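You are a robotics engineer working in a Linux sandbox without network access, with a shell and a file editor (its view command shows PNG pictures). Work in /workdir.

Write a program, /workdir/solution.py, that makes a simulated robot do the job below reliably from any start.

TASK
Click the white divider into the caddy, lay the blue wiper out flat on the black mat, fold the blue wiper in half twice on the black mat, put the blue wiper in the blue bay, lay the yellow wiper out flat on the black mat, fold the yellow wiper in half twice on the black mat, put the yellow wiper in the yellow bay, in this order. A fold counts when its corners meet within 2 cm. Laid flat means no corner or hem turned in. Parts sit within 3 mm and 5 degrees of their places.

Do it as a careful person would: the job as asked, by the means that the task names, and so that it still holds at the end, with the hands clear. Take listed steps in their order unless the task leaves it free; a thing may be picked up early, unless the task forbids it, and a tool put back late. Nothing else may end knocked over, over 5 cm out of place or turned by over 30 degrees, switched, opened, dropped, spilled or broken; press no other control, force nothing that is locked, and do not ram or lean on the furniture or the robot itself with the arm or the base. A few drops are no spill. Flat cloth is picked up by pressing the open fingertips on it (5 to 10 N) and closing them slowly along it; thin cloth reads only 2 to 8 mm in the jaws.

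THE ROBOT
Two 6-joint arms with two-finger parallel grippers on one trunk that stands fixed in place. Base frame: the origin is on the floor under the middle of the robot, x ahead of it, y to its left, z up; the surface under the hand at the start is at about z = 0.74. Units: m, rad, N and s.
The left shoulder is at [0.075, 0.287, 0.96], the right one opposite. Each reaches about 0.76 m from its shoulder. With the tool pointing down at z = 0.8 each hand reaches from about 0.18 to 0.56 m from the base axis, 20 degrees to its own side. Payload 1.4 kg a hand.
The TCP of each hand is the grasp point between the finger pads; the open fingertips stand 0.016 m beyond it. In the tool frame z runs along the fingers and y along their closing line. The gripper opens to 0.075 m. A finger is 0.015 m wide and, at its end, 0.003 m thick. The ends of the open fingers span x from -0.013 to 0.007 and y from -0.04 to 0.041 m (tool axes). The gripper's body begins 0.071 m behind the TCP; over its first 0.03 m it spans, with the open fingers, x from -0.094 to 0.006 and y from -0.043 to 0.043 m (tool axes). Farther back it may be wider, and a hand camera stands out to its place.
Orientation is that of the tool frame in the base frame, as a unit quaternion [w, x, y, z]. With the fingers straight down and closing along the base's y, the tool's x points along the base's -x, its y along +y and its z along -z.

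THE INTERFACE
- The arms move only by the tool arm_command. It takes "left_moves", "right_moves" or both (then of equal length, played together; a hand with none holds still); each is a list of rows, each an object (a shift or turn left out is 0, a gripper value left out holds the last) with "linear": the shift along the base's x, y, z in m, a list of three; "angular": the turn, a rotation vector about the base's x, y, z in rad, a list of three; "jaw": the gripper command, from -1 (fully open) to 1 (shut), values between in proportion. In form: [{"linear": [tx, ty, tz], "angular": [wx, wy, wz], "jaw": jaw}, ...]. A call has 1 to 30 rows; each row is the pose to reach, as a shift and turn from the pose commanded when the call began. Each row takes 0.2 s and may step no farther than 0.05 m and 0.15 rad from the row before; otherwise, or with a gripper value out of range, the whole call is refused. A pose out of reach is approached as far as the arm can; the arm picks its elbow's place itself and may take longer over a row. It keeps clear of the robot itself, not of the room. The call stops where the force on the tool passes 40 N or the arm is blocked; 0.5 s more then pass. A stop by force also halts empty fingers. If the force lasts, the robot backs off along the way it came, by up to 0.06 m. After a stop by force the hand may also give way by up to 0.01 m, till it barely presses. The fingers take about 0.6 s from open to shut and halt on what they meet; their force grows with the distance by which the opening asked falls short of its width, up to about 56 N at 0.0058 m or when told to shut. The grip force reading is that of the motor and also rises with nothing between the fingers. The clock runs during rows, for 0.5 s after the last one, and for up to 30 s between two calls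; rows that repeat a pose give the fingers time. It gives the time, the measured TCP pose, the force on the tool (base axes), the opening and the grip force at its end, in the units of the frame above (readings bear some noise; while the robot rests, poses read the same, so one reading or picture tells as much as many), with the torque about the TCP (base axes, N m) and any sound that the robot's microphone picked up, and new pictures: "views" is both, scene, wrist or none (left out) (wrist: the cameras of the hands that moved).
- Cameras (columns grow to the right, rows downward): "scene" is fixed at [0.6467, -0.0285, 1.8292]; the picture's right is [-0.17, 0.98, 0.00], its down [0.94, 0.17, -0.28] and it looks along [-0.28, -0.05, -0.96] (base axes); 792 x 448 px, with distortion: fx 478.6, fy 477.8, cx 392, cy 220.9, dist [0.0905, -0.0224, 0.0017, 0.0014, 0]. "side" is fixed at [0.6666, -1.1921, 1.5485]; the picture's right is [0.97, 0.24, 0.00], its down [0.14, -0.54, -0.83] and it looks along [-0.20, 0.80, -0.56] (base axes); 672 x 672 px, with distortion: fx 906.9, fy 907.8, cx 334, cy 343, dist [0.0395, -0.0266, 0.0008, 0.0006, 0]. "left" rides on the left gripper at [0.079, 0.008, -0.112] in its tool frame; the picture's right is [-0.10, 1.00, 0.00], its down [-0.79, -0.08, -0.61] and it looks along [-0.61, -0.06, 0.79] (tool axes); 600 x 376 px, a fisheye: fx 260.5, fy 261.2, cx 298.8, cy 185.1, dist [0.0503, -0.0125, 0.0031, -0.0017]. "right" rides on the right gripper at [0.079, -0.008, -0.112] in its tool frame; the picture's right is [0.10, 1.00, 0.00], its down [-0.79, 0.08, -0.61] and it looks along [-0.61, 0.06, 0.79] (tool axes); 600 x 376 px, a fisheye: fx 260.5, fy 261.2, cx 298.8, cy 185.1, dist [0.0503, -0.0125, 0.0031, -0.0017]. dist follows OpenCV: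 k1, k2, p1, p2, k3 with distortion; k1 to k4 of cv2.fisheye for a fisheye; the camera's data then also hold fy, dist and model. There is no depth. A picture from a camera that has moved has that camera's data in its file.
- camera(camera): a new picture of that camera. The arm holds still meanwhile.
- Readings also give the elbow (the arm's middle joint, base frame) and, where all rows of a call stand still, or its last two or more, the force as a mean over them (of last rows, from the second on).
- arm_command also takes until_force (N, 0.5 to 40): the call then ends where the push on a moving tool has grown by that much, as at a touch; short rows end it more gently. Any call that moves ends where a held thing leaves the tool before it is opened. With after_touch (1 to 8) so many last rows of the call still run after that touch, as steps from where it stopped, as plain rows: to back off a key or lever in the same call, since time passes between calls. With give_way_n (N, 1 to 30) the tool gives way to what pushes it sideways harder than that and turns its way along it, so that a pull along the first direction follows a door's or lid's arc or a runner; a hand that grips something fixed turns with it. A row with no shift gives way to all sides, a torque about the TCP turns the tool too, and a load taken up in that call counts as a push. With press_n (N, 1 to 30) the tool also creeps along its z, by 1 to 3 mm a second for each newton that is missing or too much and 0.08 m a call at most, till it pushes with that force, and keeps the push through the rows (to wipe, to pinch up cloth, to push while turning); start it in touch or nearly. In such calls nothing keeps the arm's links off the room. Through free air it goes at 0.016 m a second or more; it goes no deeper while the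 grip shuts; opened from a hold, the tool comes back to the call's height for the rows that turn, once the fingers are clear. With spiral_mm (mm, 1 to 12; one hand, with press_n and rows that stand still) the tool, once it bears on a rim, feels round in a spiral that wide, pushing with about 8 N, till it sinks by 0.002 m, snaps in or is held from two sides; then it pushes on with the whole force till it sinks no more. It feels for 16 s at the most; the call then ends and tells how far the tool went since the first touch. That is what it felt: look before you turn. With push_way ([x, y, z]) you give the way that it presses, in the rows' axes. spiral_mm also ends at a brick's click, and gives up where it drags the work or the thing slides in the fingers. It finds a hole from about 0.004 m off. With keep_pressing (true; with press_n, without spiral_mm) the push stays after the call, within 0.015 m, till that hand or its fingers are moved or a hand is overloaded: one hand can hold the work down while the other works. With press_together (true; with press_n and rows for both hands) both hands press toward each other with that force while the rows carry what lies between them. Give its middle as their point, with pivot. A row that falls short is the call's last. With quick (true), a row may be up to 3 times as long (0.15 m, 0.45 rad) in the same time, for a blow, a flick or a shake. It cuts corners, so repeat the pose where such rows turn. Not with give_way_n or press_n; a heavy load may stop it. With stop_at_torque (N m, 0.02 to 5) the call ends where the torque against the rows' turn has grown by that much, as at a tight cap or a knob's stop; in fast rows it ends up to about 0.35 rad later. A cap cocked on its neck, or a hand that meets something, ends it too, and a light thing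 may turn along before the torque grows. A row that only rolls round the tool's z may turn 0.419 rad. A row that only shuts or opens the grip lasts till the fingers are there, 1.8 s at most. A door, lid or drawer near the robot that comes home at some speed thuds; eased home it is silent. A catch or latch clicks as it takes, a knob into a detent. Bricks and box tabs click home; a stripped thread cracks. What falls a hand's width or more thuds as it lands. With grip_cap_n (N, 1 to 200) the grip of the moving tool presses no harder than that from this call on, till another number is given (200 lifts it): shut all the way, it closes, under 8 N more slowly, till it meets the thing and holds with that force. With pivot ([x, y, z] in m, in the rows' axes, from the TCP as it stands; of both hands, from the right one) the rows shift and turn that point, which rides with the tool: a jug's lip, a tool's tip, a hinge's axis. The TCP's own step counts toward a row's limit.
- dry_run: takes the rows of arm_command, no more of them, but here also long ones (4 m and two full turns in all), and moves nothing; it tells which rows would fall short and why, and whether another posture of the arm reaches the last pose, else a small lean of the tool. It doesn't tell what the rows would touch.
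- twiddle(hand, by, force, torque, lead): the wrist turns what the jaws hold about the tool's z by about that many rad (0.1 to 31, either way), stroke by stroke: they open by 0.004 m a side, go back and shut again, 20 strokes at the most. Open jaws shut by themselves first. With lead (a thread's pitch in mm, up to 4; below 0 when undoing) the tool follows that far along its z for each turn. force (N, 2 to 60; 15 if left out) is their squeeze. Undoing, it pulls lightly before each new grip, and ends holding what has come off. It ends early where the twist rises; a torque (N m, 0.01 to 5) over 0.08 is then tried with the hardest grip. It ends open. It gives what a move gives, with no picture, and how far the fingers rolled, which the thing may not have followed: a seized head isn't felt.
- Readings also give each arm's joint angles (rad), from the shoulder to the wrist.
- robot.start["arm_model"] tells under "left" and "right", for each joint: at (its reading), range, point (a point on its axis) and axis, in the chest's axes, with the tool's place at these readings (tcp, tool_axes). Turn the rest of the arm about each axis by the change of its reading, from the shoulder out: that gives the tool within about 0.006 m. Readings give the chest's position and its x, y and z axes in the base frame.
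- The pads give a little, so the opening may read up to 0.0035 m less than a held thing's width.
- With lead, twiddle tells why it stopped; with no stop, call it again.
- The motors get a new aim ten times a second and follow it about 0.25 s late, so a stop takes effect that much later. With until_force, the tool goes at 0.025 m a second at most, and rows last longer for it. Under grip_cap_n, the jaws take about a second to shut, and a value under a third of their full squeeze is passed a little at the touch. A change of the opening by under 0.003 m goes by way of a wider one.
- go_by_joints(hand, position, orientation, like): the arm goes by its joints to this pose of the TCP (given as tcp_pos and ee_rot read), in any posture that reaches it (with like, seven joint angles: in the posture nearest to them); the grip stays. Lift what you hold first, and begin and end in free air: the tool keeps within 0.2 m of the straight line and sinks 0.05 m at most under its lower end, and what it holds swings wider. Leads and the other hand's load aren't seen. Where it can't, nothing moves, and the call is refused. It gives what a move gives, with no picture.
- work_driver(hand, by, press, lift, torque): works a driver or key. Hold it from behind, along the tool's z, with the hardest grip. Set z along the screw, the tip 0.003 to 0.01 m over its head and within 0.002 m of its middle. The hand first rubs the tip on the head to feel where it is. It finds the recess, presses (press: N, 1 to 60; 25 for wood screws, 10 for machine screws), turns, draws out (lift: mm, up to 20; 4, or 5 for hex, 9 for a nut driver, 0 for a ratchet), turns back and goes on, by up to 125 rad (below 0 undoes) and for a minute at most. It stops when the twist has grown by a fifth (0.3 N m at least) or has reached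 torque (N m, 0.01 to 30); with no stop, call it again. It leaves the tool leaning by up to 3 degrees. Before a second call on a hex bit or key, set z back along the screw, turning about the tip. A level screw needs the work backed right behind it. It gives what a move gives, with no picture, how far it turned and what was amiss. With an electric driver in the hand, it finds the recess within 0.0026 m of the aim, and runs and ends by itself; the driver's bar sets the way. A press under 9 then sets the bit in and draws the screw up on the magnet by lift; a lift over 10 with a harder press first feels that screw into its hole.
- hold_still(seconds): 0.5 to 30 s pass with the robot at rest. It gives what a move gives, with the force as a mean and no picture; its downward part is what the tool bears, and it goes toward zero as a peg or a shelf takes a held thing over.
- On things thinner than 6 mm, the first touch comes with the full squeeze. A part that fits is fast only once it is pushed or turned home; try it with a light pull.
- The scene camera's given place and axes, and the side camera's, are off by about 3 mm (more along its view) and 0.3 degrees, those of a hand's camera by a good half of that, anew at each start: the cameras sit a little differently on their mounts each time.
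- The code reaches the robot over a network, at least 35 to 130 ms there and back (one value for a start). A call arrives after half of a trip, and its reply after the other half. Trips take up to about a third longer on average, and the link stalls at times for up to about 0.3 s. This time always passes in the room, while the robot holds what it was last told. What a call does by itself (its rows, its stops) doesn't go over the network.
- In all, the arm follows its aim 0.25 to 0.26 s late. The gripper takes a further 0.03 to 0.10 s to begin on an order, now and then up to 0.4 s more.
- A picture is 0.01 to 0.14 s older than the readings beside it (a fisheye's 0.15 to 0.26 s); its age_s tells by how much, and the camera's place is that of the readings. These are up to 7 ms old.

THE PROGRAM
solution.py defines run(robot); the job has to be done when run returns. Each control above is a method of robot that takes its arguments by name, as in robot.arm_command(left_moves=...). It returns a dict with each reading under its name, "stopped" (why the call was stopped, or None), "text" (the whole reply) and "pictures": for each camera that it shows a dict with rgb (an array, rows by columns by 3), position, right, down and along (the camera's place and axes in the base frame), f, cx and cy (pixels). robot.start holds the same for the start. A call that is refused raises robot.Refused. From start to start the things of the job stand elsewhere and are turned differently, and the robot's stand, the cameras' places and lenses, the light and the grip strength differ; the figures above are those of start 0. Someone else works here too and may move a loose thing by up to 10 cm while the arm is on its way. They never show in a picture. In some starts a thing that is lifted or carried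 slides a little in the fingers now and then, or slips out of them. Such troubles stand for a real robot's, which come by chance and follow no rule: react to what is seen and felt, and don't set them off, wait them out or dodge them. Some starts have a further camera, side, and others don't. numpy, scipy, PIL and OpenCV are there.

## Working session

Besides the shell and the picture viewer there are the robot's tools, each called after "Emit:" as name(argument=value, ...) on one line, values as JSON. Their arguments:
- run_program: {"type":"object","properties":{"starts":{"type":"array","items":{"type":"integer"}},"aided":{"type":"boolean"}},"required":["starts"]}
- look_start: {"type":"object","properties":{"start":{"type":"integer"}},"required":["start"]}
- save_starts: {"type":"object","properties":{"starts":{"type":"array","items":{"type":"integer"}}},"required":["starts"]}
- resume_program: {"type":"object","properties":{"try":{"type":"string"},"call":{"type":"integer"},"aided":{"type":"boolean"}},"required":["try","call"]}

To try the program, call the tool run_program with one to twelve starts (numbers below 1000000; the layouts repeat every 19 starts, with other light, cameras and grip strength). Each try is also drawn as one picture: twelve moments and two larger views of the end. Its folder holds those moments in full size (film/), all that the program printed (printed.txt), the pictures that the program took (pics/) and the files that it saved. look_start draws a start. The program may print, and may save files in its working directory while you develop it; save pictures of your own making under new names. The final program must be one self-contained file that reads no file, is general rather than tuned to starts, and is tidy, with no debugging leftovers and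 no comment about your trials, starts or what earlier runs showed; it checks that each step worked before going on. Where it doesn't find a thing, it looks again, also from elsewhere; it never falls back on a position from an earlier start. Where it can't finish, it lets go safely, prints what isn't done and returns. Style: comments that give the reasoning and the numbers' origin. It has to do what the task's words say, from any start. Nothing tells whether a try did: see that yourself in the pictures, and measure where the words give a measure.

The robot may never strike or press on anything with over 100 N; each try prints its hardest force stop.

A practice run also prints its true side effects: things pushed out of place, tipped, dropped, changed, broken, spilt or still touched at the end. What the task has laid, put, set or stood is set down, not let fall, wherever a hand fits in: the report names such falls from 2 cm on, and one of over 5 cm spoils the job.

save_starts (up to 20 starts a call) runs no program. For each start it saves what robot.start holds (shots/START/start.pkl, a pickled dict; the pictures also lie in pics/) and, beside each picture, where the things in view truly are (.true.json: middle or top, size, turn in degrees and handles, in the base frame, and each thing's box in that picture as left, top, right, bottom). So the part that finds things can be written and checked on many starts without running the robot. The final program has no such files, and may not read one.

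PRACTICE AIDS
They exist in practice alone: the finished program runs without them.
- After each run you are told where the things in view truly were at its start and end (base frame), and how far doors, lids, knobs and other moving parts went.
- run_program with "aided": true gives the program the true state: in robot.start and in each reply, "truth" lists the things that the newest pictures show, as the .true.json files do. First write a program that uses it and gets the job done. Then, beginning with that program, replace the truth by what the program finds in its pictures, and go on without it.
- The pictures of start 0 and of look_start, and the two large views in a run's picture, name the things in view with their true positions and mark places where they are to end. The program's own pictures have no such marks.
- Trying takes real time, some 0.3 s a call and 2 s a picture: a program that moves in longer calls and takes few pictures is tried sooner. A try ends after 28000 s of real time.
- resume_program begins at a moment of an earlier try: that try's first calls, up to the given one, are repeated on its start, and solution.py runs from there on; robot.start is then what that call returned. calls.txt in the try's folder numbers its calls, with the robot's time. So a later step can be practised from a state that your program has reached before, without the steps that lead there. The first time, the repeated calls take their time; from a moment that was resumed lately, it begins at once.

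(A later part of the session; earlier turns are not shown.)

```bash
cd /workdir && cat parts/60_outline.py parts/70_handling.py parts/75_flat.py
```

```text
# ----------------------------------------------------------------------------------------------
# Seeing a wiper: a square of stiffish cloth, known by its colour and read by its outline.
# ----------------------------------------------------------------------------------------------

WIPER_SIDE, PLY = 0.285, 0.0025


def hue(view, colour):
    """How much of the colour each point has: in grey levels, and as 1 for cloth, 0 for the mat."""
    red, _, blue = np.moveaxis(cv2.GaussianBlur(view.rgb, (0, 0), 1), -1, 0)
    tint, usual = (blue - red, 0.44) if colour == "blue" else (red - blue, 0.66)
    return tint, tint / (blue + red + 20) / usual


def cloth_mask(view, colour):
    """Where a top view shows the colour, with the border halfway through the lens's blur."""
    tint, share = hue(view, colour)
    rough, blur = share > 0.57, round(0.003 / view.pitch)
    border = morph(rough, cv2.MORPH_GRADIENT, blur)
    full = cv2.dilate(tint, np.ones((2 * blur + 5,) * 2))
    return np.where(border, tint > 0.45 * full, rough) & view.seen


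class Corner:
    """A corner of an outline, with the directions in which its two edges leave it."""

    def __init__(self, points, index):
        # The edges are read from 6 to 24 mm off the corner, where the lens has not rounded them.
        edges = [points[(index + s * np.arange(3, 13)) % len(points)] for s in (1, -1)]
        self.ahead, self.back = (unit(np.polyfit(np.arange(10), e, 1)[0]) for e in edges)
        self.index, self.tip = index, points[index]
        self.angle = (heading(self.back) - heading(self.ahead)) % 360
        self.inward = heading(self.ahead) + self.angle / 2
        normals = np.cross(UP, [self.ahead, self.back])
        offsets = [(e - self.tip) @ n for e, n in zip(edges, normals)]
        beyond = np.linalg.lstsq(normals, np.mean(offsets, 1), rcond=0.2)[0]
        self.tip = self.tip + beyond
        # A corner of the cloth itself is square and pointed; the end of a pleat is round.
        self.doubt = (((self.angle - 90) / 22) ** 2 + (max(norm(beyond) - 0.002, 0) / 0.003) ** 2
                      + (np.std(offsets, 1).max() / 0.0008) ** 2)


class Outline:
    """What shows of a wiper from above."""

    STEP = 0.002

    def __init__(self, view, mask):
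        self.view, self.mask = view, mask
        self.share = mask.sum() * (view.pitch / WIPER_SIDE) ** 2  # 1 when it lies flat
        self.middle = view.points[mask].mean(0)
        self.depth = cv2.distanceTransform(mask.astype(np.uint8), cv2.DIST_L2, 5) * view.pitch
        contours, _ = cv2.findContours(mask.astype(np.uint8), cv2.RETR_EXTERNAL,
                                       cv2.CHAIN_APPROX_NONE)
        ring = gaussian_filter1d(view.place(max(contours, key=len)), 1.5, axis=0, mode="wrap")
        way = np.cumsum(norm(ring - np.roll(ring, 1, axis=0), axis=1))
        self.points = np.column_stack([np.interp(np.arange(0, way[-1], self.STEP), way, axis,
                                                 period=way[-1]) for axis in ring.T])
        ahead, back = (np.roll(self.points, s, axis=0) - self.points for s in (-8, 8))
        self.bend = wrap(heading(ahead.T) - heading(-back.T))  # anticlockwise: above 0 if convex
        peaks = (self.bend == maximum_filter1d(self.bend, 15, mode="wrap")) & (self.bend > 35)
        self.corners = [Corner(self.points, index) for index in np.flatnonzero(peaks)]

    @classmethod
    def find(cls, cam, bench, colour):
        """The wiper-sized patch of the colour nearest to the mat, outside the caddy, or None."""
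        low, high = BENCH_LOW, BENCH_HIGH
        for pitch in (0.003, 0.001):
            view = TopView(cam, low, high, MAT_Z + PLY, pitch)
            mask = cloth_mask(view, colour) & (depth_inside(bench.caddy_outline(), view.points) < 0)
            _, labels = cv2.connectedComponents(morph(mask, cv2.MORPH_OPEN, 2).astype(np.uint8))
            shares = np.bincount(labels.ravel())[1:] * (pitch / WIPER_SIDE) ** 2
            sized = 1 + np.flatnonzero((shares > 0.08) & (shares < 1.2))
            distances = [norm(view.points[labels == label].mean(0) - bench.mat) for label in sized]
            if min(distances, default=1) > 0.6:  # beyond that, it is somebody else's cloth
                return None
            patch = labels == sized[np.argmin(distances)]
            low, high = view.points[patch].min(0) - 0.06, view.points[patch].max(0) + 0.06
        return cls(view, binary_fill_holes(patch))

    def hems(self):
        """(doubt, corner, next corner) for stretches that may be a whole hem, likeliest first."""
        found = []
        for first, second in itertools.permutations(self.corners, 2):
            steps = (second.index - first.index) % len(self.points)
            short = WIPER_SIDE - steps * self.STEP  # waves take up some of its length
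            if -0.03 < short < 0.15:
                bend = np.roll(self.bend, -first.index)[10:steps - 9]
                kinks = (min(bend.min(), 0) / 30) ** 2 + (max(bend.max(), 0) / 60) ** 2
                found.append((first.doubt + second.doubt + kinks + (short / 0.06) ** 2,
                              first, second))
        return sorted(found, key=lambda hem: hem[0])


class Quad:
    """The four-cornered figure that a spread or folded wiper's outline makes.

    Its corners run anticlockwise: near right, far right, far left, near left.
    """

    def __init__(self, outline):
        points = outline.points
        middle, size, angle = cv2.minAreaRect(points[:, :2].astype(np.float32))
        corners = np.roll(rectangle(at(middle, points[0, 2]), *size, angle),
                          round(angle / 90), axis=0)
        for _ in range(2):
            corners = np.array([self._meeting(points, corners[i], corners[[i - 1, i - 3]])
                                for i in range(4)])
        self.corners, self.middle = corners, corners.mean(0)
        edges = np.roll(corners, -1, axis=0) - corners
        self.sides = norm(edges, axis=1)
        self.angle = np.average(wrap(heading(edges.T) - [0, 90, 180, 270]), weights=self.sides)
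        apart = norm(points[:, None] - corners, axis=-1)
        outs = np.array([toward(self.angle + 90 * i - 135) for i in range(4)])
        reach, aside = points @ outs.T, points @ np.cross(UP, outs).T
        # The outline's width 5 mm short of each tip: 15 mm with blur, twice that if turned in.
        self.bluntness = np.ma.array(aside, mask=reach < reach.max(0) - 0.005).ptp(0).filled()
        self.waviness = np.abs(depth_inside(corners, points[apart.min(1) > 0.025])).max(initial=0)

    @staticmethod
    def _meeting(points, corner, neighbours):
        """Where the two edges meet, read far enough from the corner to skip a turned-in tip."""
        normals, offsets = [], []
        for along in map(unit, neighbours - corner):
            across = np.cross(UP, along)
            s, t = (points - corner) @ along, (points - corner) @ across
            near = (s > 0.022) & (s < 0.07) & (np.abs(t) < 0.8 * s)
            slope, offset = np.polyfit(s[near], t[near], 1) if near.sum() > 9 else (0, 0)
            normals.append(across - np.clip(slope, -0.5, 0.5) * along)
            offsets.append(offset)
        return corner + np.linalg.lstsq(normals, offsets, rcond=None)[0]


# ----------------------------------------------------------------------------------------------
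# Handling cloth with the fingertips.
# ----------------------------------------------------------------------------------------------

PINCH = 0.04  # the least opening that gathers a ridge tall enough to hold
MARGIN = 0.016  # nearer to a hem, a closing finger slides off it
HOVER = 0.07  # from here a hand's camera sees both the cloth and enough landmarks
BITE = 0.028  # of a hem, this much makes a loop that holds, yet springs flat when let go


def lean(turn, way, angle):
    """The orientation with the wrist swung toward the heading way."""
    return Rotation.from_rotvec(toward(way + 90) * np.radians(angle)) * turn


class Scoop:
    """A grip on an edge: one finger pins the cloth, the other sweeps the edge up against it."""

    def __init__(self, pin, out, yaw, tilt, bite=BITE):
        self.pin, self.out, self.yaw, self.tilt = pin, out, yaw, tilt
        self.gap = bite + 0.012
        self.shut = pin, tool(yaw, tilt)

    def pose(self, misses):
        """Rolled by 2 degrees, the sweeping finger stands a ply lower than the other. A miss
        means that it rode over the edge, or else that the other did not pin: try both ways."""
        return (self.pin + toward(self.out) * self.gap / 2,
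                lean(self.shut[1], self.out, (2, 4, 0.5)[misses % 3]))


class Handling:
    """The moves from which a wiper's steps are made."""

    PLIES = 1

    def __init__(self, work, colour):
        self.work, self.arms, self.bench, self.colour = work, work.arms, work.bench, colour
        self.hand = work.arms.hand
        self.outline = self.other = self.doubted = None
        self.misses = dict.fromkeys(HANDS, 0)

    def see(self):
        for cam in self.work.viewpoints("left"):
            self.outline = Outline.find(cam, self.bench, self.colour)
            self.other = Outline.find(cam, self.bench, "yellow") if self.colour == "blue" else None
            if self.outline:
                return self.outline
        raise Trouble("it is nowhere to be seen")

    def on_mat(self, wish, length, width):
        """The place nearest to wish for a piece this size: on the mat, clear of the other wiper."""
        places = TopView.grid(wish - 0.25, wish + 0.25, MAT_Z, 0.005).reshape(-1, 3)
        corners = places[:, None] + rectangle(np.zeros(3), length, width, 0)
        lack = np.maximum(0.02 - depth_inside(self.bench.mat_outline, corners).min(1), 0)
        if self.other:
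            clear = np.abs(self.other.points[::4, :2] - places[:, None, :2]) - (length / 2, width / 2)
            lack += 0.5 * np.maximum(0.04 - clear.max(-1).min(-1), 0)
        return places[np.argmin(norm(places - wish, axis=1) + 6 * lack)]

    def lies_on_mat(self, quad):
        return depth_inside(self.bench.mat_outline, quad.corners).min() > 0.002

    def surface(self, point):
        return at(point, self.bench.ground(point) + PLY * (self.PLIES - 0.5))

    def still_there(self, cam, point):
        """Whether a hand's camera shows the cloth round a point as the outline has it."""
        view = TopView(cam, point - 0.04, point + 0.04, self.outline.view.z, 0.001)
        expected = sample(self.outline.mask.astype(np.float32), self.outline.view.cell(view.points))
        _, found = hue(view, self.colour)  # in the hand's shadow it falls to a third
        missing, extra = (morph(wrong & view.seen, cv2.MORPH_OPEN, 3).sum() / (view.seen.sum() + 1)
                          for wrong in ((found < 0.2) & (expected > 0.5),
                                        (found > 0.6) & (expected < 0.5)))
        print("TEST still", round(missing, 2), round(extra, 2))
        # Seen aslant, a heap also covers ground behind it. If the next overview shows the wiper
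        # where it was, the alarm is not believed again.
        unmoved = self.doubted is not None and norm(self.doubted - self.outline.middle) < 0.004
        if unmoved or (missing < 0.1 and extra < 0.2):
            return True
        self.doubted = self.outline.middle
        return False

    def touch(self, poses, gap, force):
        """Set the open fingertips on the cloth and press."""
        arms = self.arms
        over = {name: self.hand[name].leaning(tip + HOVER * UP, turn)
                for name, (tip, turn) in poses.items()}
        need(arms.travel(over, gap=gap, views="wrist"), "a hand could not get there")
        for name, (tip, _) in poses.items():
            cam = arms.look(name)
            need(self.outline is None or self.still_there(cam, tip), "it has been moved")
        down = {name: [self.hand[name].leaning(tip + height * UP, turn) for height in (0.015, 0.002)]
                for name, (tip, turn) in poses.items()}
        need(arms.move(down, speed=0.06), "a hand was blocked")
        arms.stay(poses, [None] * 4, press_n=force)

    def pinch(self, poses):
        self.touch(poses, PINCH, 7)
        self.arms.stay(poses, [PINCH * 2 / 3, PINCH / 3, 0, 0], press_n=7)
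        self.tighten(poses)
        self.check_grip(poses)

    def scoop(self, grips, hold=0.0, force=8):
        arms, rows = self.arms, {}
        self.touch({name: grip.pose(self.misses[name]) for name, grip in grips.items()},
                   {name: grip.gap for name, grip in grips.items()}, force)
        DEBUG("pressed", self, grips)
        for name, grip in grips.items():
            tip, turn = arms.commanded[name]
            rows[name] = [(tip - toward(grip.out) * 0.45 * (grip.gap - gap), turn, gap)
                          for gap in (*np.linspace(grip.gap, hold, 6)[1:], hold)]
        arms.play(rows, press_n=force)
        if not hold:
            self.tighten(grips)
        DEBUG("scooped", self, grips)
        self.misses.update({name: (self.misses[name] + 1) * (not self.holds(name)) for name in grips})
        self.check_grip(grips)

    def tighten(self, names):
        """Fingers that rub on the mat are slow: give them time to reach their full squeeze."""
        if min(map(self.arms.squeeze, names)) < 25:
            self.arms.stay(names, [0, 0])

    def holds(self, name):
        """Shut on a ridge of cloth the jaws read 2 mm, and under 0.5 mm on nothing."""
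        return self.arms.gap(name) > 0.0005

    def check_grip(self, names):
        need(all(map(self.holds, names)), "it is not in the fingers")

    def carry(self, ways, **options):
        need(self.arms.move(ways, **options), "a hand could not go on")
        self.check_grip(ways)

    def let_go(self, names, gap=0.05):
        self.arms.stay(names, [gap / 2, gap, gap])
        self.arms.rise(names, 0.05)

    def put_down(self):
        """Lower whatever a hand still holds to the bench, and free the hands."""
        arms = self.arms
        poses = {name: arms.where(name) for name in HANDS}
        busy = [name for name in HANDS if norm(poses[name][0] - PARKED[name][0]) > 0.05]
        holding = [name for name in busy if arms.gap(name) < 0.02
                   and poses[name][0][2] > TABLE_Z + 0.03]
        if holding:
            shift = self.bench.mat[0] - 0.07 - np.mean([poses[name][0][0] for name in holding])
            arms.move({name: self.hand[name].leaning(at(poses[name][0] + [shift, 0, 0], MAT_Z + 0.015),
                                                     tool(yaw_and_tilt(poses[name][1])[0], 15))
                       for name in holding}, speed=0.1)
        if busy:
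            arms.stay(busy, [0.02, 0.05, 0.05])
            arms.rise(busy, HOVER)

    def slide(self, paths, twists=0.0, gap=0.01):
        """Press lightly and push the cloth along: it clings to the pads more than to the mat."""
        ways = {}
        for name, path in paths.items():
            yaws = self.hand[name].bearing(np.mean(path, 0)) + twists * np.ones(len(path))
            ways[name] = [self.hand[name].pose(self.surface(place), yaw, 10)
                          for place, yaw in zip(path, yaws)]
        self.touch({name: way[0] for name, way in ways.items()}, gap, 3)
        sunk = {name: (self.arms.where(name)[0] - way[0][0]) * UP for name, way in ways.items()}
        self.arms.move({name: [(tip + sunk[name], turn) for tip, turn in way[1:]]
                        for name, way in ways.items()}, speed=0.05, press_n=3, rest=1)
        self.arms.rise(paths, HOVER)

    def turn(self, middle, goal, spots, angle):
        """Slide the whole wiper round by angle and its middle to goal, with a hand on each spot."""
        self.slide({name: [mix(middle, goal, share) + spun(spot - middle, share * angle)
                           for share in np.linspace(0, 1, 7)] for name, spot in zip(HANDS, spots)},
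                   np.linspace(-angle, angle, 7) / 2, gap=0.03)


class LayFlat(Handling):
    """Hang the wiper from the two ends of a hem, draw it out over the mat, and smooth it."""

    # Between the hands, and so far out that they can face each other clear of the trunk.
    PLACE = np.array([0.435, -0.03, MAT_Z])
    RELEASE = 0.028  # let go this high, a held hem has room to uncurl; the rest lies already

    def __init__(self, work, colour):
        super().__init__(work, colour)
        self.place = None
        self.best_share = 0
        self.tried = []  # outward headings of the hems that have been hung to no avail

    def run(self):
        unsmoothed = None
        for _ in range(12):
            outline = self.see()
            self.place = self.on_mat(self.PLACE, WIPER_SIDE, WIPER_SIDE)
            quad = Quad(outline)
            slack = WIPER_SIDE - quad.sides.min()
            opened = outline.share > 0.9 and quad.bluntness.max() < 0.024 and quad.waviness < 0.015
            print("TEST quad", round(outline.share, 3), (quad.sides * 1e3).round(), (quad.bluntness * 1e3).round(), round(quad.waviness * 1e3), round(quad.angle))
            if opened and slack < 0.009 and self.lies_on_mat(quad):
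                return
            try:
                # Slack that smoothing doesn't lessen is a pleat or a hem turned in.
                if opened and (unsmoothed is None or slack < unsmoothed - 0.003):
                    unsmoothed = slack
                    self.smooth(quad)
                else:
                    unsmoothed = None
                    self.spread()
            except Trouble as trouble:
                print(f"Laying the {self.colour} wiper flat: {trouble}; trying again.")
                self.put_down()
        raise Trouble("it does not lie flat")

    def spread(self):
        """Hang it from the likeliest hem, or first tow that hem to where both hands reach it."""
        if self.outline.share > self.best_share + 0.08:
            self.best_share, self.tried = self.outline.share, []
        options = []
        for doubt, first, second in self.outline.hems()[:6]:
            held, out = self.hem_grips(first, second), heading(second.tip - first.tip) - 90
            effort = 6 if not held else sum(grip.tilt + 80 - abs(yaw)
                                            for grip, yaw, _ in held.values()) / 70
            repeats = sum(abs(wrap(out - before)) < 45 for before in self.tried)
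            options.append((doubt + effort + 7 * repeats, first, second, held, out))
        _, first, second, held, out = min(need(options or None, "no hem shows"),
                                          key=lambda option: option[0])
        if held:
            turned = self.hang(held) - out
        elif norm(self.outline.middle - self.place) < 0.1 and abs(wrap(out, 180)) > 30:
            turned = self.swivel(-wrap(out, 180))
        else:
            turned = self.tow(first, second)
        self.tried = [before + turned for before in self.tried + [out] * bool(held)]

    def smooth(self, quad):
        """Slide the two corners that lack the most of their proper distance to their places."""
        middle, angle = (quad.middle, quad.angle) if self.lies_on_mat(quad) else (self.place, 0)
        # Only a little oversize: pulled harder on the bias, the weave would shear to a rhombus.
        square = rectangle(at(middle, quad.middle[2]), *[WIPER_SIDE + 0.005] * 2, angle)
        pair = max(([2, 1], [2, 0], [3, 1], [3, 0]), key=lambda pair:
                   norm(np.subtract(*square[pair])) - norm(np.subtract(*quad.corners[pair])))
        print("TEST smooth", pair)
        self.slide({name: np.array([quad.corners[i], square[i]])
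                    + 0.03 * unit(quad.middle - quad.corners[i]) for name, i in zip(HANDS, pair)})

    def corner_grips(self, name, corner, tilts=(10, 20, 30)):
        """The scoops with which a hand can take a corner: over either edge, or over its tip."""
        for skew, bite, aside in ((-45, BITE, -0.016), (0, 0.036, 0), (45, BITE, 0.016)):
            out = corner.inward + 180 + skew
            pin = self.surface(corner.tip - toward(out) * bite + toward(out + 90) * aside)
            if self.bench.ground(pin + toward(out) * (bite + 0.02)) < self.bench.ground(pin):
                continue  # the sweeping finger would catch on the mat's edge
            for yaw, least in itertools.product((wrap(out + 90), wrap(out - 90)), tilts):
                tilt = self.hand[name].least_tilt(pin + toward(out) * 0.033, yaw, least)
                if tilt is not None:
                    yield Scoop(pin, out, yaw, tilt, bite)

    def hem_grips(self, first, second):
        """For each hand (scoop, yaw once spread, distance from its corner along the hem), or None."""
        ends = sorted([(first, first.inward - 45), (second, second.inward + 45)],
                      key=lambda end: -end[0].tip[1])
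        if ends[0][0].tip[1] - ends[1][0].tip[1] < 0.1:
            return None
        options = [[(grip, wrap(grip.yaw - hem - 90 * SIDE[name]),
                     (grip.pin - corner.tip) @ toward(hem))
                    for grip in self.corner_grips(name, corner)
                    if -1 < wrap(grip.yaw - hem) * SIDE[name] < 91]
                   for name, (corner, hem) in zip(HANDS, ends)]
        pairs = [pair for pair in itertools.product(*options)
                 if hands_apart(grip.shut for grip, _, _ in pair)]
        # Hands that face each other hold the cloth in its own plane, so it hangs without pleats.
        best = min(pairs, key=lambda pair: sum(grip.tilt - abs(yaw) for grip, yaw, _ in pair),
                   default=None)
        return best and dict(zip(HANDS, best))

    def hang(self, held):
        grips = {name: grip for name, (grip, _, _) in held.items()}
        left, right = (grips[name].pin for name in HANDS)
        way = toward(0 if np.cross(left - right, self.outline.middle - right)[2] > 0 else 180)
        drop = WIPER_SIDE - 0.02  # what hangs below the fingertips
        end = self.place + way * (drop - WIPER_SIDE / 2)

        def path(*stations):
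            return {name: [self.hand[name].leaning(
                end + toward(90 * SIDE[name]) * (WIPER_SIDE / 2 - used) - way * back + UP * height,
                tool(yaw, 10)) for back, height in stations] for name, (_, yaw, used) in held.items()}

        print("TEST hang", [(round(yaw), round(grip.tilt)) for grip, yaw, _ in held.values()])
        self.scoop(grips)
        self.carry({name: self.hand[name].leaning(grip.pin + 0.05 * UP, grip.shut[1])
                    for name, grip in grips.items()}, speed=0.1)
        above = (end - self.outline.middle) @ way
        self.carry(path((above, 0.15), (above, drop + 0.03), (drop + 0.04, drop + 0.012)), speed=0.1,
                   rest=4)
        DEBUG("hung", self)
        self.carry(path((drop - 0.02, drop - 0.016), (0.03, 0.04), (0, self.RELEASE)), speed=0.08)
        self.let_go(HANDS)
        return heading(way)

    def swivel(self, angle):
        """Turn it where it lies, pressing at the two ends of a line through its middle."""
        outline = self.outline
        inner = outline.view.points[outline.depth > 0.6 * min(outline.depth.max(), 0.04)]
        spots = [inner[norm(inner - outline.middle - side * 0.1 * toward(90 - angle / 2),
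                            axis=1).argmin()] for side in (1, -1)]
        print("TEST swivel", round(angle))
        self.turn(outline.middle, self.place, spots, angle)
        return angle

    def tow(self, first, second):
        """Tow it by one corner, so that the hem trails across the mat between the hands."""
        options, middle = [], self.outline.middle
        goals = TopView.grid(self.place - 0.15, self.place + 0.151, MAT_Z, 0.03).reshape(-1, 3)
        for (corner, other), name in itertools.product(((first, second), (second, first)), HANDS):
            # The middle follows like a trailer, whose angle to the course dies away on a tractrix.
            pull, length = heading(corner.tip - middle), norm(corner.tip - middle) + 0.03
            askew = wrap(heading((goals - corner.tip).T) - pull)
            turns = askew - 2 * np.degrees(np.arctan(np.tan(np.radians(askew / 2)) * np.exp(
                -norm(goals - corner.tip, axis=1) / length)))
            ends = goals - [length * toward(pull + turn) for turn in turns]
            costs = (np.abs(wrap(heading(corner.tip - other.tip) + turns - 90, 180))
                     + 500 * norm(ends - self.place, axis=1) + 2 * np.maximum(np.abs(askew) - 60, 0))
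            for grip in self.corner_grips(name, corner, (10,)):
                for i in np.argsort(costs)[:25]:
                    tilt = self.hand[name].least_tilt(goals[i], grip.yaw + turns[i])
                    if tilt is not None:
                        skew = abs(wrap(grip.out - corner.inward - 180))
                        options.append((costs[i] + grip.tilt + (tilt + skew) / 2, name, grip,
                                        goals[i], turns[i]))
                        break
        _, name, grip, goal, turn = min(need(options or None, "no corner is within reach"),
                                        key=lambda option: option[0])
        print("TEST tow", name, round(grip.yaw), round(grip.tilt), goal[:2], round(turn))
        self.scoop({name: grip})
        self.carry({name: [self.hand[name].pose(mix(grip.pin, goal, share ** 2) + 0.02 * UP,
                                                grip.yaw + share * turn)
                           for share in np.linspace(0, 1, 4)]}, speed=0.1)
        self.let_go([name])
        return turn
```

```bash
cd /workdir && cat parts/80_fold.py parts/85_stow.py
```

```text
class FirstFold(Handling):
    """Lift the flat wiper by the middles of its side hems: its halves then hang equally long."""

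    def run(self):
        quad = Quad(self.see())
        DEBUG("flat", self, quad)
        middles = {"left": quad.corners[2:].mean(0), "right": quad.corners[:2].mean(0)}
        across = heading(middles["left"] - middles["right"])
        self.pinch({name: self.hand[name].pose(
            self.surface(middles[name] - SIDE[name] * MARGIN * toward(across)),
            across - 90 - 90 * SIDE[name], 15) for name in HANDS})
        drop = WIPER_SIDE / 2 - 0.01
        crease = self.on_mat(SecondFold.PLACE - [0.02, 0, 0], WIPER_SIDE / 2, WIPER_SIDE)
        crease[0] -= WIPER_SIDE / 4 - 0.01

        def path(*stations):
            return {name: [self.hand[name].leaning(
                crease + [ahead, SIDE[name] * (WIPER_SIDE / 2 - MARGIN + 0.004), height],
                tool(-90 * SIDE[name], 15)) for ahead, height in stations] for name in HANDS}

        self.arms.rise(HANDS, 0.06, speed=0.08)
        self.carry(path((drop + 0.07, drop + 0.02)), speed=0.08, rest=4)
        DEBUG("hung1", self)
        self.carry(path((drop + 0.035, drop - 0.015), (drop - 0.03, drop - 0.04), (0.01, 0.014),
                        (0, 0.007)), speed=0.07)
        self.let_go(HANDS, 0.035)
        self.check()

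    def check(self):
        """Corners that miss each other by 2 cm lengthen the strip by that, or widen it by half."""
        quad = Quad(self.see())
        print("TEST fold1", round(self.outline.share, 3), (quad.sides * 1e3).round(), (quad.bluntness * 1e3).round(), round(quad.waviness * 1e3))
        DEBUG("fold1", self, quad)
        across = 2 * (quad.sides[::2].max() - WIPER_SIDE / 2 + PLY)
        need(np.hypot(max(across, 0), quad.sides[1] - WIPER_SIDE) < 0.02 and self.outline.share > 0.45,
             "the corners of the first fold do not meet")


class SecondFold(Handling):
    """Gather the strip's middle into a ruck, lift it by that, and draw its halves out together."""

    PLIES = 2
    # Lying so, the strip is within both hands' reach from its sides, and of their wrists' roll.
    PLACE, ANGLE = np.array([0.44, -0.03, MAT_Z]), 12
    INSET, WIDE = 0.02, OPEN - 0.001

    def run(self):
        quad = self.line_up()
        self.take_crease(quad)
        drop = self.take_hems(quad)
        self.lay(quad, drop)
        self.check()

    def line_up(self):
        """Turn the strip clockwise to lie ahead, with its open side on the right."""
        wish = np.maximum(self.PLACE, self.bench.mat - [1, 0.04, 1])  # room beside the caddy
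        place = self.on_mat(wish, WIPER_SIDE, WIPER_SIDE / 2)
        for _ in range(4):
            quad = Quad(self.see())
            angle = quad.angle + 90 * (quad.sides[1] > quad.sides[0])
            DEBUG("strip", self, quad)
            if abs(angle - self.ANGLE) < 7 and np.all(abs(quad.middle - place) < (0.015, 0.02, 1)):
                return quad
            spots = quad.middle + spun([[0.07, 0.04, 0], [-0.09, -0.04, 0]], angle)
            self.turn(quad.middle, place, spots, self.ANGLE - angle)
        raise Trouble("the strip cannot be turned")

    def around_tips(self, name, quad):
        """The fingertips' place, and the cloth that the hand sees from there in the strip's axes."""
        cam = self.arms.look(name)
        tip = cam["hand"][0]
        view = TopView(cam, tip - (0.2, 0.11, 0), tip + (0.2, 0.11, 0), MAT_Z + 2 * PLY, 0.0007)
        points = view.points[morph(cloth_mask(view, self.colour), cv2.MORPH_OPEN, 2)]
        need(len(points) > 1000, "the strip is not in view")
        DEBUG("tips", self, cam, name)
        return tip, spun(points - tip, -quad.angle)

    def centre(self, name, quad, miss, force):
        """Step the pressing fingertips along the strip till miss() says they span its middle."""
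        for _ in range(3):
            step = miss()
            if abs(step) < 0.002:
                return
            need(abs(step) < 0.025, "it has been moved")
            tip, turn = self.arms.commanded[name]
            self.arms.glide({name: [(tip + share * step * toward(quad.angle) + height * UP, turn)
                                    for share, height in ((0, 0.012), (1, 0.02), (1, 0.004))]},
                            speed=0.05)
            self.arms.stay([name], [None] * 4, press_n=force, views="wrist")

    def take_crease(self, quad):
        ends = quad.corners[2:]

        def miss():
            """Told once by the landmarks, and once by the strip's two ends where both show."""
            tip, points = self.around_tips("left", quad)
            along = points[np.abs(points[:, 1]) < 0.008, 0]
            told = [(ends.mean(0) - tip) @ toward(quad.angle)]
            if len(along) and abs(np.ptp(along) - quad.sides[2]) < 0.008:
                told.append((along.min() + along.max()) / 2)
            return np.mean(told)

        spot = self.surface(ends.mean(0) - self.INSET * toward(quad.angle + 90))
        self.touch({"left": (spot, tool(quad.angle - 90, 29))}, self.WIDE, 6)
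        self.centre("left", quad, miss, 6)
        self.arms.stay(["left"], [*np.linspace(self.WIDE, 0, 9)[1:], 0, 0], press_n=6)
        self.check_grip(["left"])

    def take_hems(self, quad):
        """Gives the length that is left free on either side of the right hand's grip."""
        arms, across = self.arms, toward(quad.angle + 90)
        held, left = arms.where("left")[0], tool(quad.angle - 90, LOW_TILT)
        self.carry({"left": (held + P["up"] * UP, left)}, speed=0.06)
        right = tool(quad.angle - 90, -35)
        over = at(quad.corners[:2].mean(0) + 0.01 * across, MAT_Z + 0.055)
        need(arms.travel({"right": (over, right)}, gap=self.WIDE, views="wrist"), "a hand could not get there")

        def middle(points):
            return (points[:, 0].min() + points[:, 0].max()) / 2 + P["bias"]

        tip, points = self.around_tips("right", quad)
        hem = max(points[np.abs(points[:, 0] - middle(points) - side * 0.047) < 0.003, 1].min(initial=0.04)
                  for side in (1, -1))
        spot = at(tip + spun([middle(points), hem + P["inset"], 0], quad.angle), MAT_Z + 0.01)
        need(arms.move({"right": [(spot + height * UP, right) for height in (0.03, 0)]}, speed=0.05),
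             "a hand was blocked")
        arms.stay(["right"], [None] * 4, press_n=P["F"], views="wrist")
        self.centre("right", quad, lambda: middle(self.around_tips("right", quad)[1]), P["F"])
        arms.stay(["right"], np.linspace(self.WIDE, 0.036, 6)[1:], press_n=P["F"])
        self.carry({"left": (held + P["pull"] * across + 0.008 * UP, left)}, speed=0.06)
        DEBUG("ruck", self, quad)
        arms.stay(["right"], [0.022, 0.014, *[P["hold"]] * 3], press_n=P["F2"], views="wrist")
        self.check_grip(HANDS)
        points = self.around_tips("right", quad)[1]
        DEBUG("held", self, quad)
        return np.ptp(points[:, 0]) / 2 - 0.004

    def lay(self, quad, drop):
        arms, drops = self.arms, {"left": (WIPER_SIDE - self.WIDE) / 2 + 0.005, "right": drop}
        middle = self.on_mat(at((0.47, quad.middle[1]), MAT_Z), WIPER_SIDE / 2, WIPER_SIDE / 2)
        turns = {"left": tool(quad.angle - 90, 33), "right": tool(quad.angle - 85, -28)}

        def pose(name, ahead, height, slope):
            """slope: how far the cloth below the grips has swung from hanging to trailing."""
            along = Rotation.from_euler("y", -slope, degrees=True).apply(-UP) * (drops["left"] - drops[name])
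            place = along + [ahead, SIDE[name] * (quad.sides[1::2].mean() / 2 - self.INSET), height]
            return self.hand[name].leaning(middle + spun(place, quad.angle),
                                           lean(turns[name], quad.angle + 180, min(slope, P["roll"])))

        def path(*stations):
            return {name: [pose(name, *station) for station in stations] for name in HANDS}

        start = (quad.middle - middle) @ toward(quad.angle)
        self.carry(path((start, 0.08, 0), (start + 0.04, 0.15, 0), (0.125, 0.145, 0)), speed=0.07, rest=4)
        DEBUG("hung2", self)
        self.carry(path((0.1, 0.105, 10), (0.04, 0.08, 25), (-0.03, 0.022, 70), (-0.04, 0.014, 85)), speed=0.07)
        DEBUG("down", self)
        arms.stay(HANDS, [0.014, 0.028, 0.028])
        arms.glide({name: (tip - turn.apply([0, 0, 0.05]), turn) for name, (tip, turn) in arms.commanded.items()},
                   speed=0.05, gap=0.035)
        arms.move({name: self.hand[name].leaning(arms.where(name)[0] + [0, 0.04 * SIDE[name], 0.06],
                                                 tool(-60, 10)) for name in HANDS})

    def check(self):
        quad = Quad(self.see())
        DEBUG("fold2", self, quad)
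        need(quad.sides.max() < P["most"] and self.outline.share > 0.2, "the corners of the second fold do not meet")


P = dict(F=8, F2=8, bias=0.002, up=0.055, inset=0.02, pull=0.012, hold=0, roll=30, most=0.158, tries=5)


class ShakeOut(Handling):
    """Undo a poor fold: hung from a corner of its top ply, the wiper falls open."""

    def run(self):
        hand, drop = self.hand["right"], WIPER_SIDE * 2 ** 0.5 - 0.05
        quad = Quad(self.see())
        # After either fold, the far right corner is one of the cloth's own.
        spot = quad.corners[1] + 0.05 * unit(quad.middle - quad.corners[1])
        self.pinch({"right": hand.pose(self.surface(spot) + PLY * UP, hand.bearing(spot), 10)})
        middle = self.on_mat(LayFlat.PLACE, WIPER_SIDE, WIPER_SIDE)

        def path(*stations):
            places = [middle + [0, aside, height] for aside, height in stations]
            return {"right": [hand.pose(place, hand.bearing(place), 10) for place in places]}

        self.arms.rise(["right"], 0.06)
        self.carry(path((0.05, 0.2), (0.12, drop + 0.02)), rest=5)
        DEBUG("shaken", self)
        self.carry(path((0.1, drop - 0.08), (-0.12, 0.04), (-0.15, LayFlat.RELEASE)), speed=0.1)
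        self.let_go(["right"])


class Stow(Handling):
    """Tow the folded wiper by its second crease over the caddy's wall: so it cannot fall open."""

    PLIES = 4
    HOLD = 0.0  # this opening holds the crease with about 5 N and does not shift its plies

    def __init__(self, work, colour):
        super().__init__(work, colour)
        self.crease = 180  # the heading in which the second crease lies from the wiper's middle
        self.bay = self.way = None

    def run(self):
        bench = self.bench
        bench.empty_bays.remove(self.colour)
        for _ in range(10):
            cam = self.work.overview()
            bench.find_caddy(cam)
            self.bay, self.way = bench.bay(self.colour), wrap(bench.caddy_angle, 180) - 90
            self.outline, overhang = Outline.find(cam, bench, self.colour), self.overhang(cam)
            DEBUG("stow", self, cam, overhang)
            if not overhang and not self.outline:
                return
            try:
                if overhang:
                    self.free(overhang)
                elif self.line_up(Quad(self.outline)):
                    self.tow(Quad(self.outline))
            except Trouble as trouble:
                print(f"Putting the {self.colour} wiper away: {trouble}; trying again.")
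                self.let_go(["right"], 0.04)
        raise Trouble("it is not inside its bay")

    def overhang(self, cam):
        """How far the cloth reaches back over the wall that it is towed across; 0 if it is off it."""
        view = TopView(cam, self.bay - 0.25, self.bay + 0.25, CADDY_RIM_Z, 0.002)
        points = view.points[morph(cloth_mask(view, self.colour), cv2.MORPH_OPEN, 2)]
        back = (self.bay - points) @ toward(self.way) - CADDY_SIZE[1] / 2
        return back.max() if np.sum((back > 0.004) & (back < 0.01)) > 5 else 0

    def free(self, overhang):
        """Slide cloth that lies across the wall off it, to the side on which most of it lies."""
        wall, inside = -CADDY_SIZE[1] / 2, WIPER_SIDE / 2 - overhang
        stroke = (wall + inside - 0.04, 0.05) if inside > 0.06 else (wall - overhang + 0.02, -0.26)
        self.outline = None
        self.slide({"right": self.bay + np.outer(stroke, toward(self.way))})

    def line_up(self, quad):
        """Whether it lies before its bay with the crease ahead. If not, it is slid there."""
        self.crease += wrap(quad.angle - self.crease, 90)
        turn, place = wrap(self.way - self.crease), self.bay - 0.3 * toward(self.way)
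        place[0] = min(place[0], 0.52)  # farther out, the hand can no longer turn it
        print("TEST stage", round(turn), quad.middle - place)
        if abs(turn) < 25 and norm(quad.middle - place) < 0.035:
            return True
        # The cloth follows four fifths of the hand's turn. It is turned first, near the robot,
        # since a hand that reaches far must lean straight outward.
        pivot = np.minimum(mix(quad.middle, place, 0.5), [0.45, 1, 1])
        twist = np.clip(turn / 0.8, -100, 100)
        self.slide({"right": [*np.linspace(quad.middle, pivot, 6), place]},
                   np.array([*np.linspace(-0.8, 0.2, 6), 0.2]) * twist, gap=0.07)
        self.crease += 0.8 * twist
        return False

    def tow(self, quad):
        hand, way = self.hand["right"], toward(self.way)
        edge = quad.corners[np.argsort(quad.corners @ toward(self.crease))[2:]].mean(0)
        pin = self.surface(edge - 0.031 * toward(self.crease))
        # Lifted by the time it gets to the wall, the crease goes on nearly to the far wall.
        stations = [at(self.bay + ahead * way, CADDY_FLOOR_Z + height) for ahead, height in
                    ((-0.12, 0.068), (0.03, 0.068), (0.045, 0.036), (0.058, 0.015))]
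        stations[1] -= 0.06 * way
        stations[2] -= 0.015 * way
        poses = [(pin, wrap(self.crease + 90)), *((place, self.way + 90) for place in stations)]
        tilt = max(need(hand.least_tilt(*pose), "the bay is out of reach") for pose in poses)
        print("TEST tow tilt", tilt)
        self.scoop({"right": Scoop(pin - 3 * PLY * UP, self.crease, poses[0][1], tilt, 0.031)}, self.HOLD)
        poses = [(place, tool(yaw, tilt)) for place, yaw in poses]
        self.carry({"right": poses[1]}, speed=0.06, views="wrist")
        self.arms.look("right")
        DEBUG("wall", self)
        self.carry({"right": poses[2:]}, speed=0.06)
        DEBUG("in", self)
        self.let_go(["right"], 0.04)


def fold_neatly(work, colour):
    for _ in range(P.get("tries", 5)):
        LayFlat(work, colour).run()
        try:
            FirstFold(work, colour).run()
            return SecondFold(work, colour).run()
        except Trouble as trouble:
            print(f"Folding the {colour} wiper: {trouble}; starting over.")
        shake = ShakeOut(work, colour)
        for _ in range(3):
            shake.put_down()
            try:
                shake.run()
                break
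            except Trouble as trouble:
                print(f"Unfolding the {colour} wiper: {trouble}.")
    raise Trouble("its corners do not meet")


def run(robot):
    steps = [("click the divider in", lambda: DividerStep(work).run())]
    for colour in BAYS:
        steps += [(f"lay out and fold the {colour} wiper", lambda c=colour: fold_neatly(work, c)),
                  (f"put the {colour} wiper in its bay", lambda c=colour: Stow(work, c).run())]
    work = None
    try:
        work = Workplace(robot)
        while steps:
            steps[0][1]()
            print("Done:", steps.pop(0)[0])
    except (Trouble, robot.Refused) as trouble:
        print(f"Giving up: {trouble}. Not done: {'; '.join(name for name, _ in steps)}.")
        if work:
            Handling(work, None).put_down()
            work.park()
```

```bash
cd /workdir && cat an.py && python3 an.py show 164 all 'close' 280
```

```text
import json,glob,sys,numpy as np,re,cv2,os
from numpy.linalg import norm
A=np.array
def dirs(*runs): return [d for n in runs for d in sorted(glob.glob('/workdir/runs/%03d_*'%int(n)),key=lambda d:int(d.split('start')[-1]))]
def recs(d): return [json.loads(l) for l in open(d+'/rec.jsonl')] if os.path.exists(d+'/rec.jsonl') else []
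def spread(C): return max(norm(A(p)-q) for p in C for q in C)*1e3
def frame(a): a=np.radians(a); return A([[np.cos(a),-np.sin(a),0],[np.sin(a),np.cos(a),0],[0,0,1]])*1e3
def I(x): return ' '.join('%3d'%v for v in np.round(np.ravel(x)))
def attempts(d):
    """one dict per fold attempt; corner order LF, UF, UN, LN"""
    out=[]
    for r in recs(d):
        if r['l']=='flat':
            C=A(r['C']); c=C-C.mean(0); nr,fr,fl,nl=np.argsort(np.arctan2(c[:,1],c[:,0])); out.append(dict(O=[nr,fr,fl,nl],o=[nr,fr,fl,nl],col=r['col'],s=d.split('start')[-1],d=d,all=[])); out[-1]['O']=[nl,fl,fr,nr]
        if out and out[-1]['col']==r['col']: out[-1][r['l']]=r; out[-1]['all'].append(r)
    return out
def sheet(items,h=200,W=1950):
    rows=[[]]; w=0
    for it in items:
        if it is None:
            if rows[-1]: rows.append([]); w=0
            continue
        f,l=it; im=cv2.imread(f) if isinstance(f,str) else f; im=cv2.resize(im,(im.shape[1]*h//im.shape[0],h),interpolation=cv2.INTER_AREA); cv2.putText(im,l,(2,12),0,0.42,(0,0,0),3); cv2.putText(im,l,(2,12),0,0.42,(255,255,255),1)
        if w+im.shape[1]>W: rows.append([]); w=0
        rows[-1].append(im); w+=im.shape[1]
    rows=[np.hstack(r) for r in rows if r]; W=max(r.shape[1] for r in rows); cv2.imwrite('/workdir/tmp/a.png',np.vstack([np.pad(r,((0,0),(0,W-r.shape[1]),(0,0))) for r in rows]))
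def table(*runs):
    print('start  shear | d far,near e far,near | G ruck,held | end UF UN LN (lat) spread top | sides | stowed')
    for d in dirs(*runs):
        for a in attempts(d):
            C=A(a['flat']['C'])[a['o']]; v=C[2]+C[3]-C[0]-C[1]; v/=norm(v); o='%4s%s@%-3d'%(a['s'],a['col'][0],a['flat']['call'])+I(A([C[2]-C[3],C[1]-C[0]])@v*1e3)
            s=a.get('strip') or a.get('fold1')
            if s:
                B=frame(s['angle']+90*(s['sides'][1]>s['sides'][0])); g=lambda l:A(a[l]['C'])[a['O']]@B; S=A(s['C'])[a['O']]@B; o+=' |'+I(A([S[1]-S[0],S[2]-S[3]]).T[:2])
                G=lambda S:(S[0]-S[1]+S[2]-S[3])[0]
                if 'held' in a: o+=' |'+I([G(g(l)) for l in('ruck','held') if l in a])
                if 'fold2' in a: S=g('fold2'); S=S-S[0]; o+=' |'+I(S[1:,0])+' ('+I(S[1:,1])+') =%3.0f %2.0f |'%(spread(S/1e3),a['fold2']['top']*1e3-743)+I(A(a['fold2']['sides'])*1e3)
                if 'stow' in a: o+=' |'+I([spread(r['C']) for r in a['all'] if r['l']=='stow'][1:])
            print(o)
def notes(*runs):
    for d in dirs(*runs):
        t=open(d+'/log.txt').read() if os.path.exists(d+'/log.txt') else open(d+'/printed.txt').read(); R=recs(d)
        ev=[re.sub(r' the |; (trying again|starting over)\.| wiper( flat| away)?|Not done.*',' ',l).strip() for l in t.split('\n') if re.match(r'(Laying|Folding|Unfolding|Putting|Divider|Giving|\w*Error)',l)]
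        print(d.split('start')[-1],'done',t.count('Done:'),'sees',[sum(r['l']=='see' and r['col']==c for r in R) for c in('blue','yellow')],re.sub(' +',' ','; '.join('%s%s'%(e,' x%d'%ev.count(e) if ev.count(e)>1 else '') for e in dict.fromkeys(ev)))[:260])
def show(run,start,pat='.',h=160,col=''):
    it=[]
    for s in str(start).split(','):
        for d in [d for d in dirs(run) if s=='all' or d.endswith('start'+s.rstrip('by'))]:
            it+=[(d+'/'+r['im'],'%s %s#%d'%(d.split('start')[-1],r['l'],r['call'])) for r in recs(d) if 'im' in r and re.match(pat,r['l']) and (s[-1] not in 'by' or r['col'][0]==s[-1])]+[None]*(s!='all')
    sheet(it,int(h))
if __name__=='__main__':
    os.system('date +%T'); [globals()[f](*sys.argv[2:]) for f in sys.argv[1].split('+')]
22:48:33
```

View /workdir/tmp/a.png

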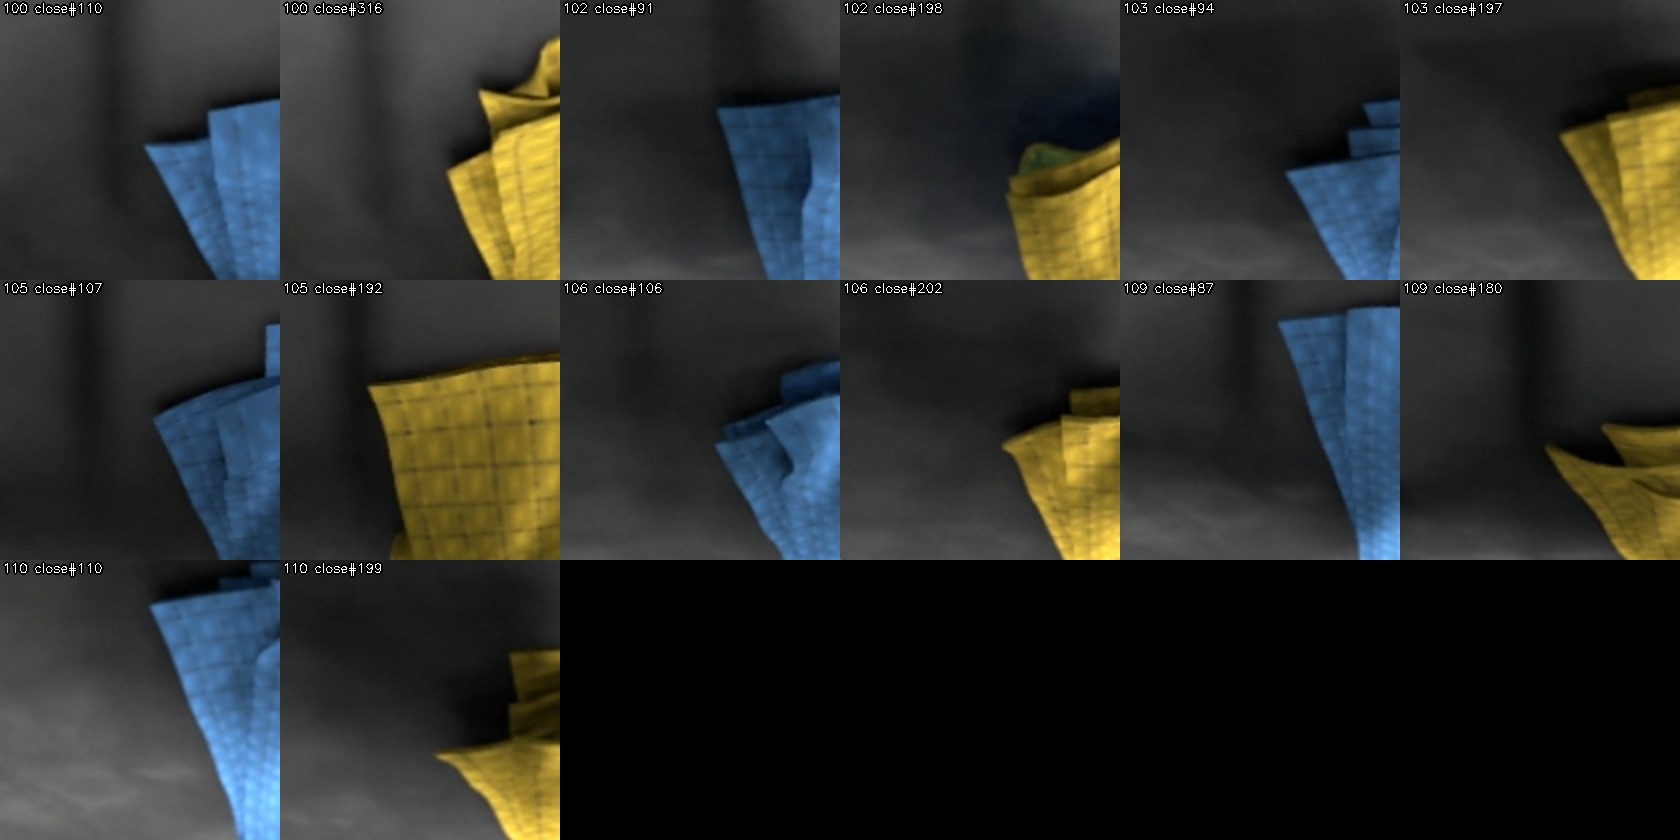

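```bash
cd /workdir && ls -lt tmp/*.py | awk '{print $6,$7,$8,$9,$5}' | head -70; ls runs | tr '\n' ' ' | cut -c1-3500; ls runs/100_*
```

```text
Dec 22 22:25 tmp/t.py 178
Dec 22 22:25 tmp/dev_old.py 40819
Dec 22 21:52 tmp/ed.py 246
Dec 22 21:38 tmp/80_fold_seed.py 6650
Dec 22 21:27 tmp/sh.py 1199
Dec 22 21:20 tmp/80_fold_v2.py 5423
Dec 22 20:45 tmp/80_fold_z2.py 5747
Dec 22 19:01 tmp/80_fold_mpinch.py 4075
Dec 22 18:52 tmp/80_fold_over.py 5634
Dec 22 18:45 tmp/80_fold_mflat.py 7054
Dec 22 17:43 tmp/80_fold_trace.py 6736
Dec 22 17:02 tmp/80_fold_zlay.py 4935
002_start0 003_start0 003_start2 004_start0 004_start1 004_start16 004_start4 004_start6 004_start8 005_start0 005_start2 006_start0 006_start11 006_start17 006_start2 006_start5 006_start9 007_start2 007_start5 007_start8 008_start2 008_start5 008_start8 009_start2 009_start5 009_start8 010_start2 011_start2 012_start2 013_start2 014_start2 015_start2 016_start2 017_start2 018_start2 019_start2 020_start2 021_start2 022_start0 022_start1 022_start2 022_start4 023_start2 024_start2 025_start2 026_start2 027_start2 028_start2 029_start2 030_start2 031_start2 032_start2 033_start2 034_start2 035_start2 036_start2 037_start2 038_start2 039_start2 040_start2 041_start2 042_start2 043_start2 044_start2 045_start2 046_start2 047_start2 048_start2 049_start2 050_start2 051_start2 052_start19 052_start20 052_start21 052_start22 052_start23 052_start24 052_start25 052_start26 052_start27 052_start28 052_start29 052_start30 053_start19 053_start29 054_start19 054_start29 055_start29 055_start31 055_start32 055_start33 055_start34 055_start35 055_start36 055_start37 056_start2 057_start2 058_start2 059_start19 059_start20 059_start21 059_start22 059_start23 059_start24 059_start25 059_start26 060_start19 060_start20 060_start21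 060_start22 060_start23 060_start24 060_start25 060_start26 061_start2 062_start2 063_start19 063_start20 063_start21 063_start22 063_start24 063_start26 063_start28 063_start30 064_start19 064_start20 064_start21 064_start22 064_start24 064_start26 064_start28 064_start30 065_start28 066_start28 067_start38 067_start39 067_start40 067_start41 067_start42 067_start43 067_start44 067_start45 067_start47 067_start51 068_start38 068_start40 068_start41 068_start42 068_start43 068_start51 068_start57 068_start58 068_start60 068_start63 068_start73 068_start75 069_start51 070_start41 071_start2 072_start2 073_start2 074_start51 075_start57 076_start41 077_start2 078_start2 079_start63 080_start2 081_start2 082_start63 083_start42 084_start75 085_start2 086_start42 087_start2 088_start42 089_start2 090_start42 091_start63 092_start2 093_start42 094_start63 095_start2 096_start42 097_start63 098_start2 099_start42 100_start63 101_start2 102_start42 103_start63 104_start2 105_start42 106_start63 107_start2 108_start42 109_start63 110_start2 111_start42 112_start63 113_start2 114_start42 115_start63 116_start2 117_start42 118_start63 119_start2 120_start42 121_start63 122_start2 123_start42 124_start63 125_start2 126_start42 127_start63 128_start2 129_start42 130_start63 131_start63 132_start2 133_start2 134_start42 135_start63 136_start42 137_start63 138_start42 139_start63 140_start42 141_start63 142_start2 143_start42 144_start63 145_start2 146_start42 147_start63 148_start2 149_start42 150_start63 151_start63 152_start42 153_start63 154_start42 155_start63 156_start42 157_start2 158_start63 159_start42 160_start2 161_start63 162_start42 163_start2 164_start100 164_start101 164_start102 164_start103 164_start104 164_start105 164_start106 164_start107 164_start108 164_start109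 164_start110 164_start111 
calls.txt
film
film.png
log.txt
o002.pkl
pics
printed.txt
s001.png
s002.png
solution.py
```

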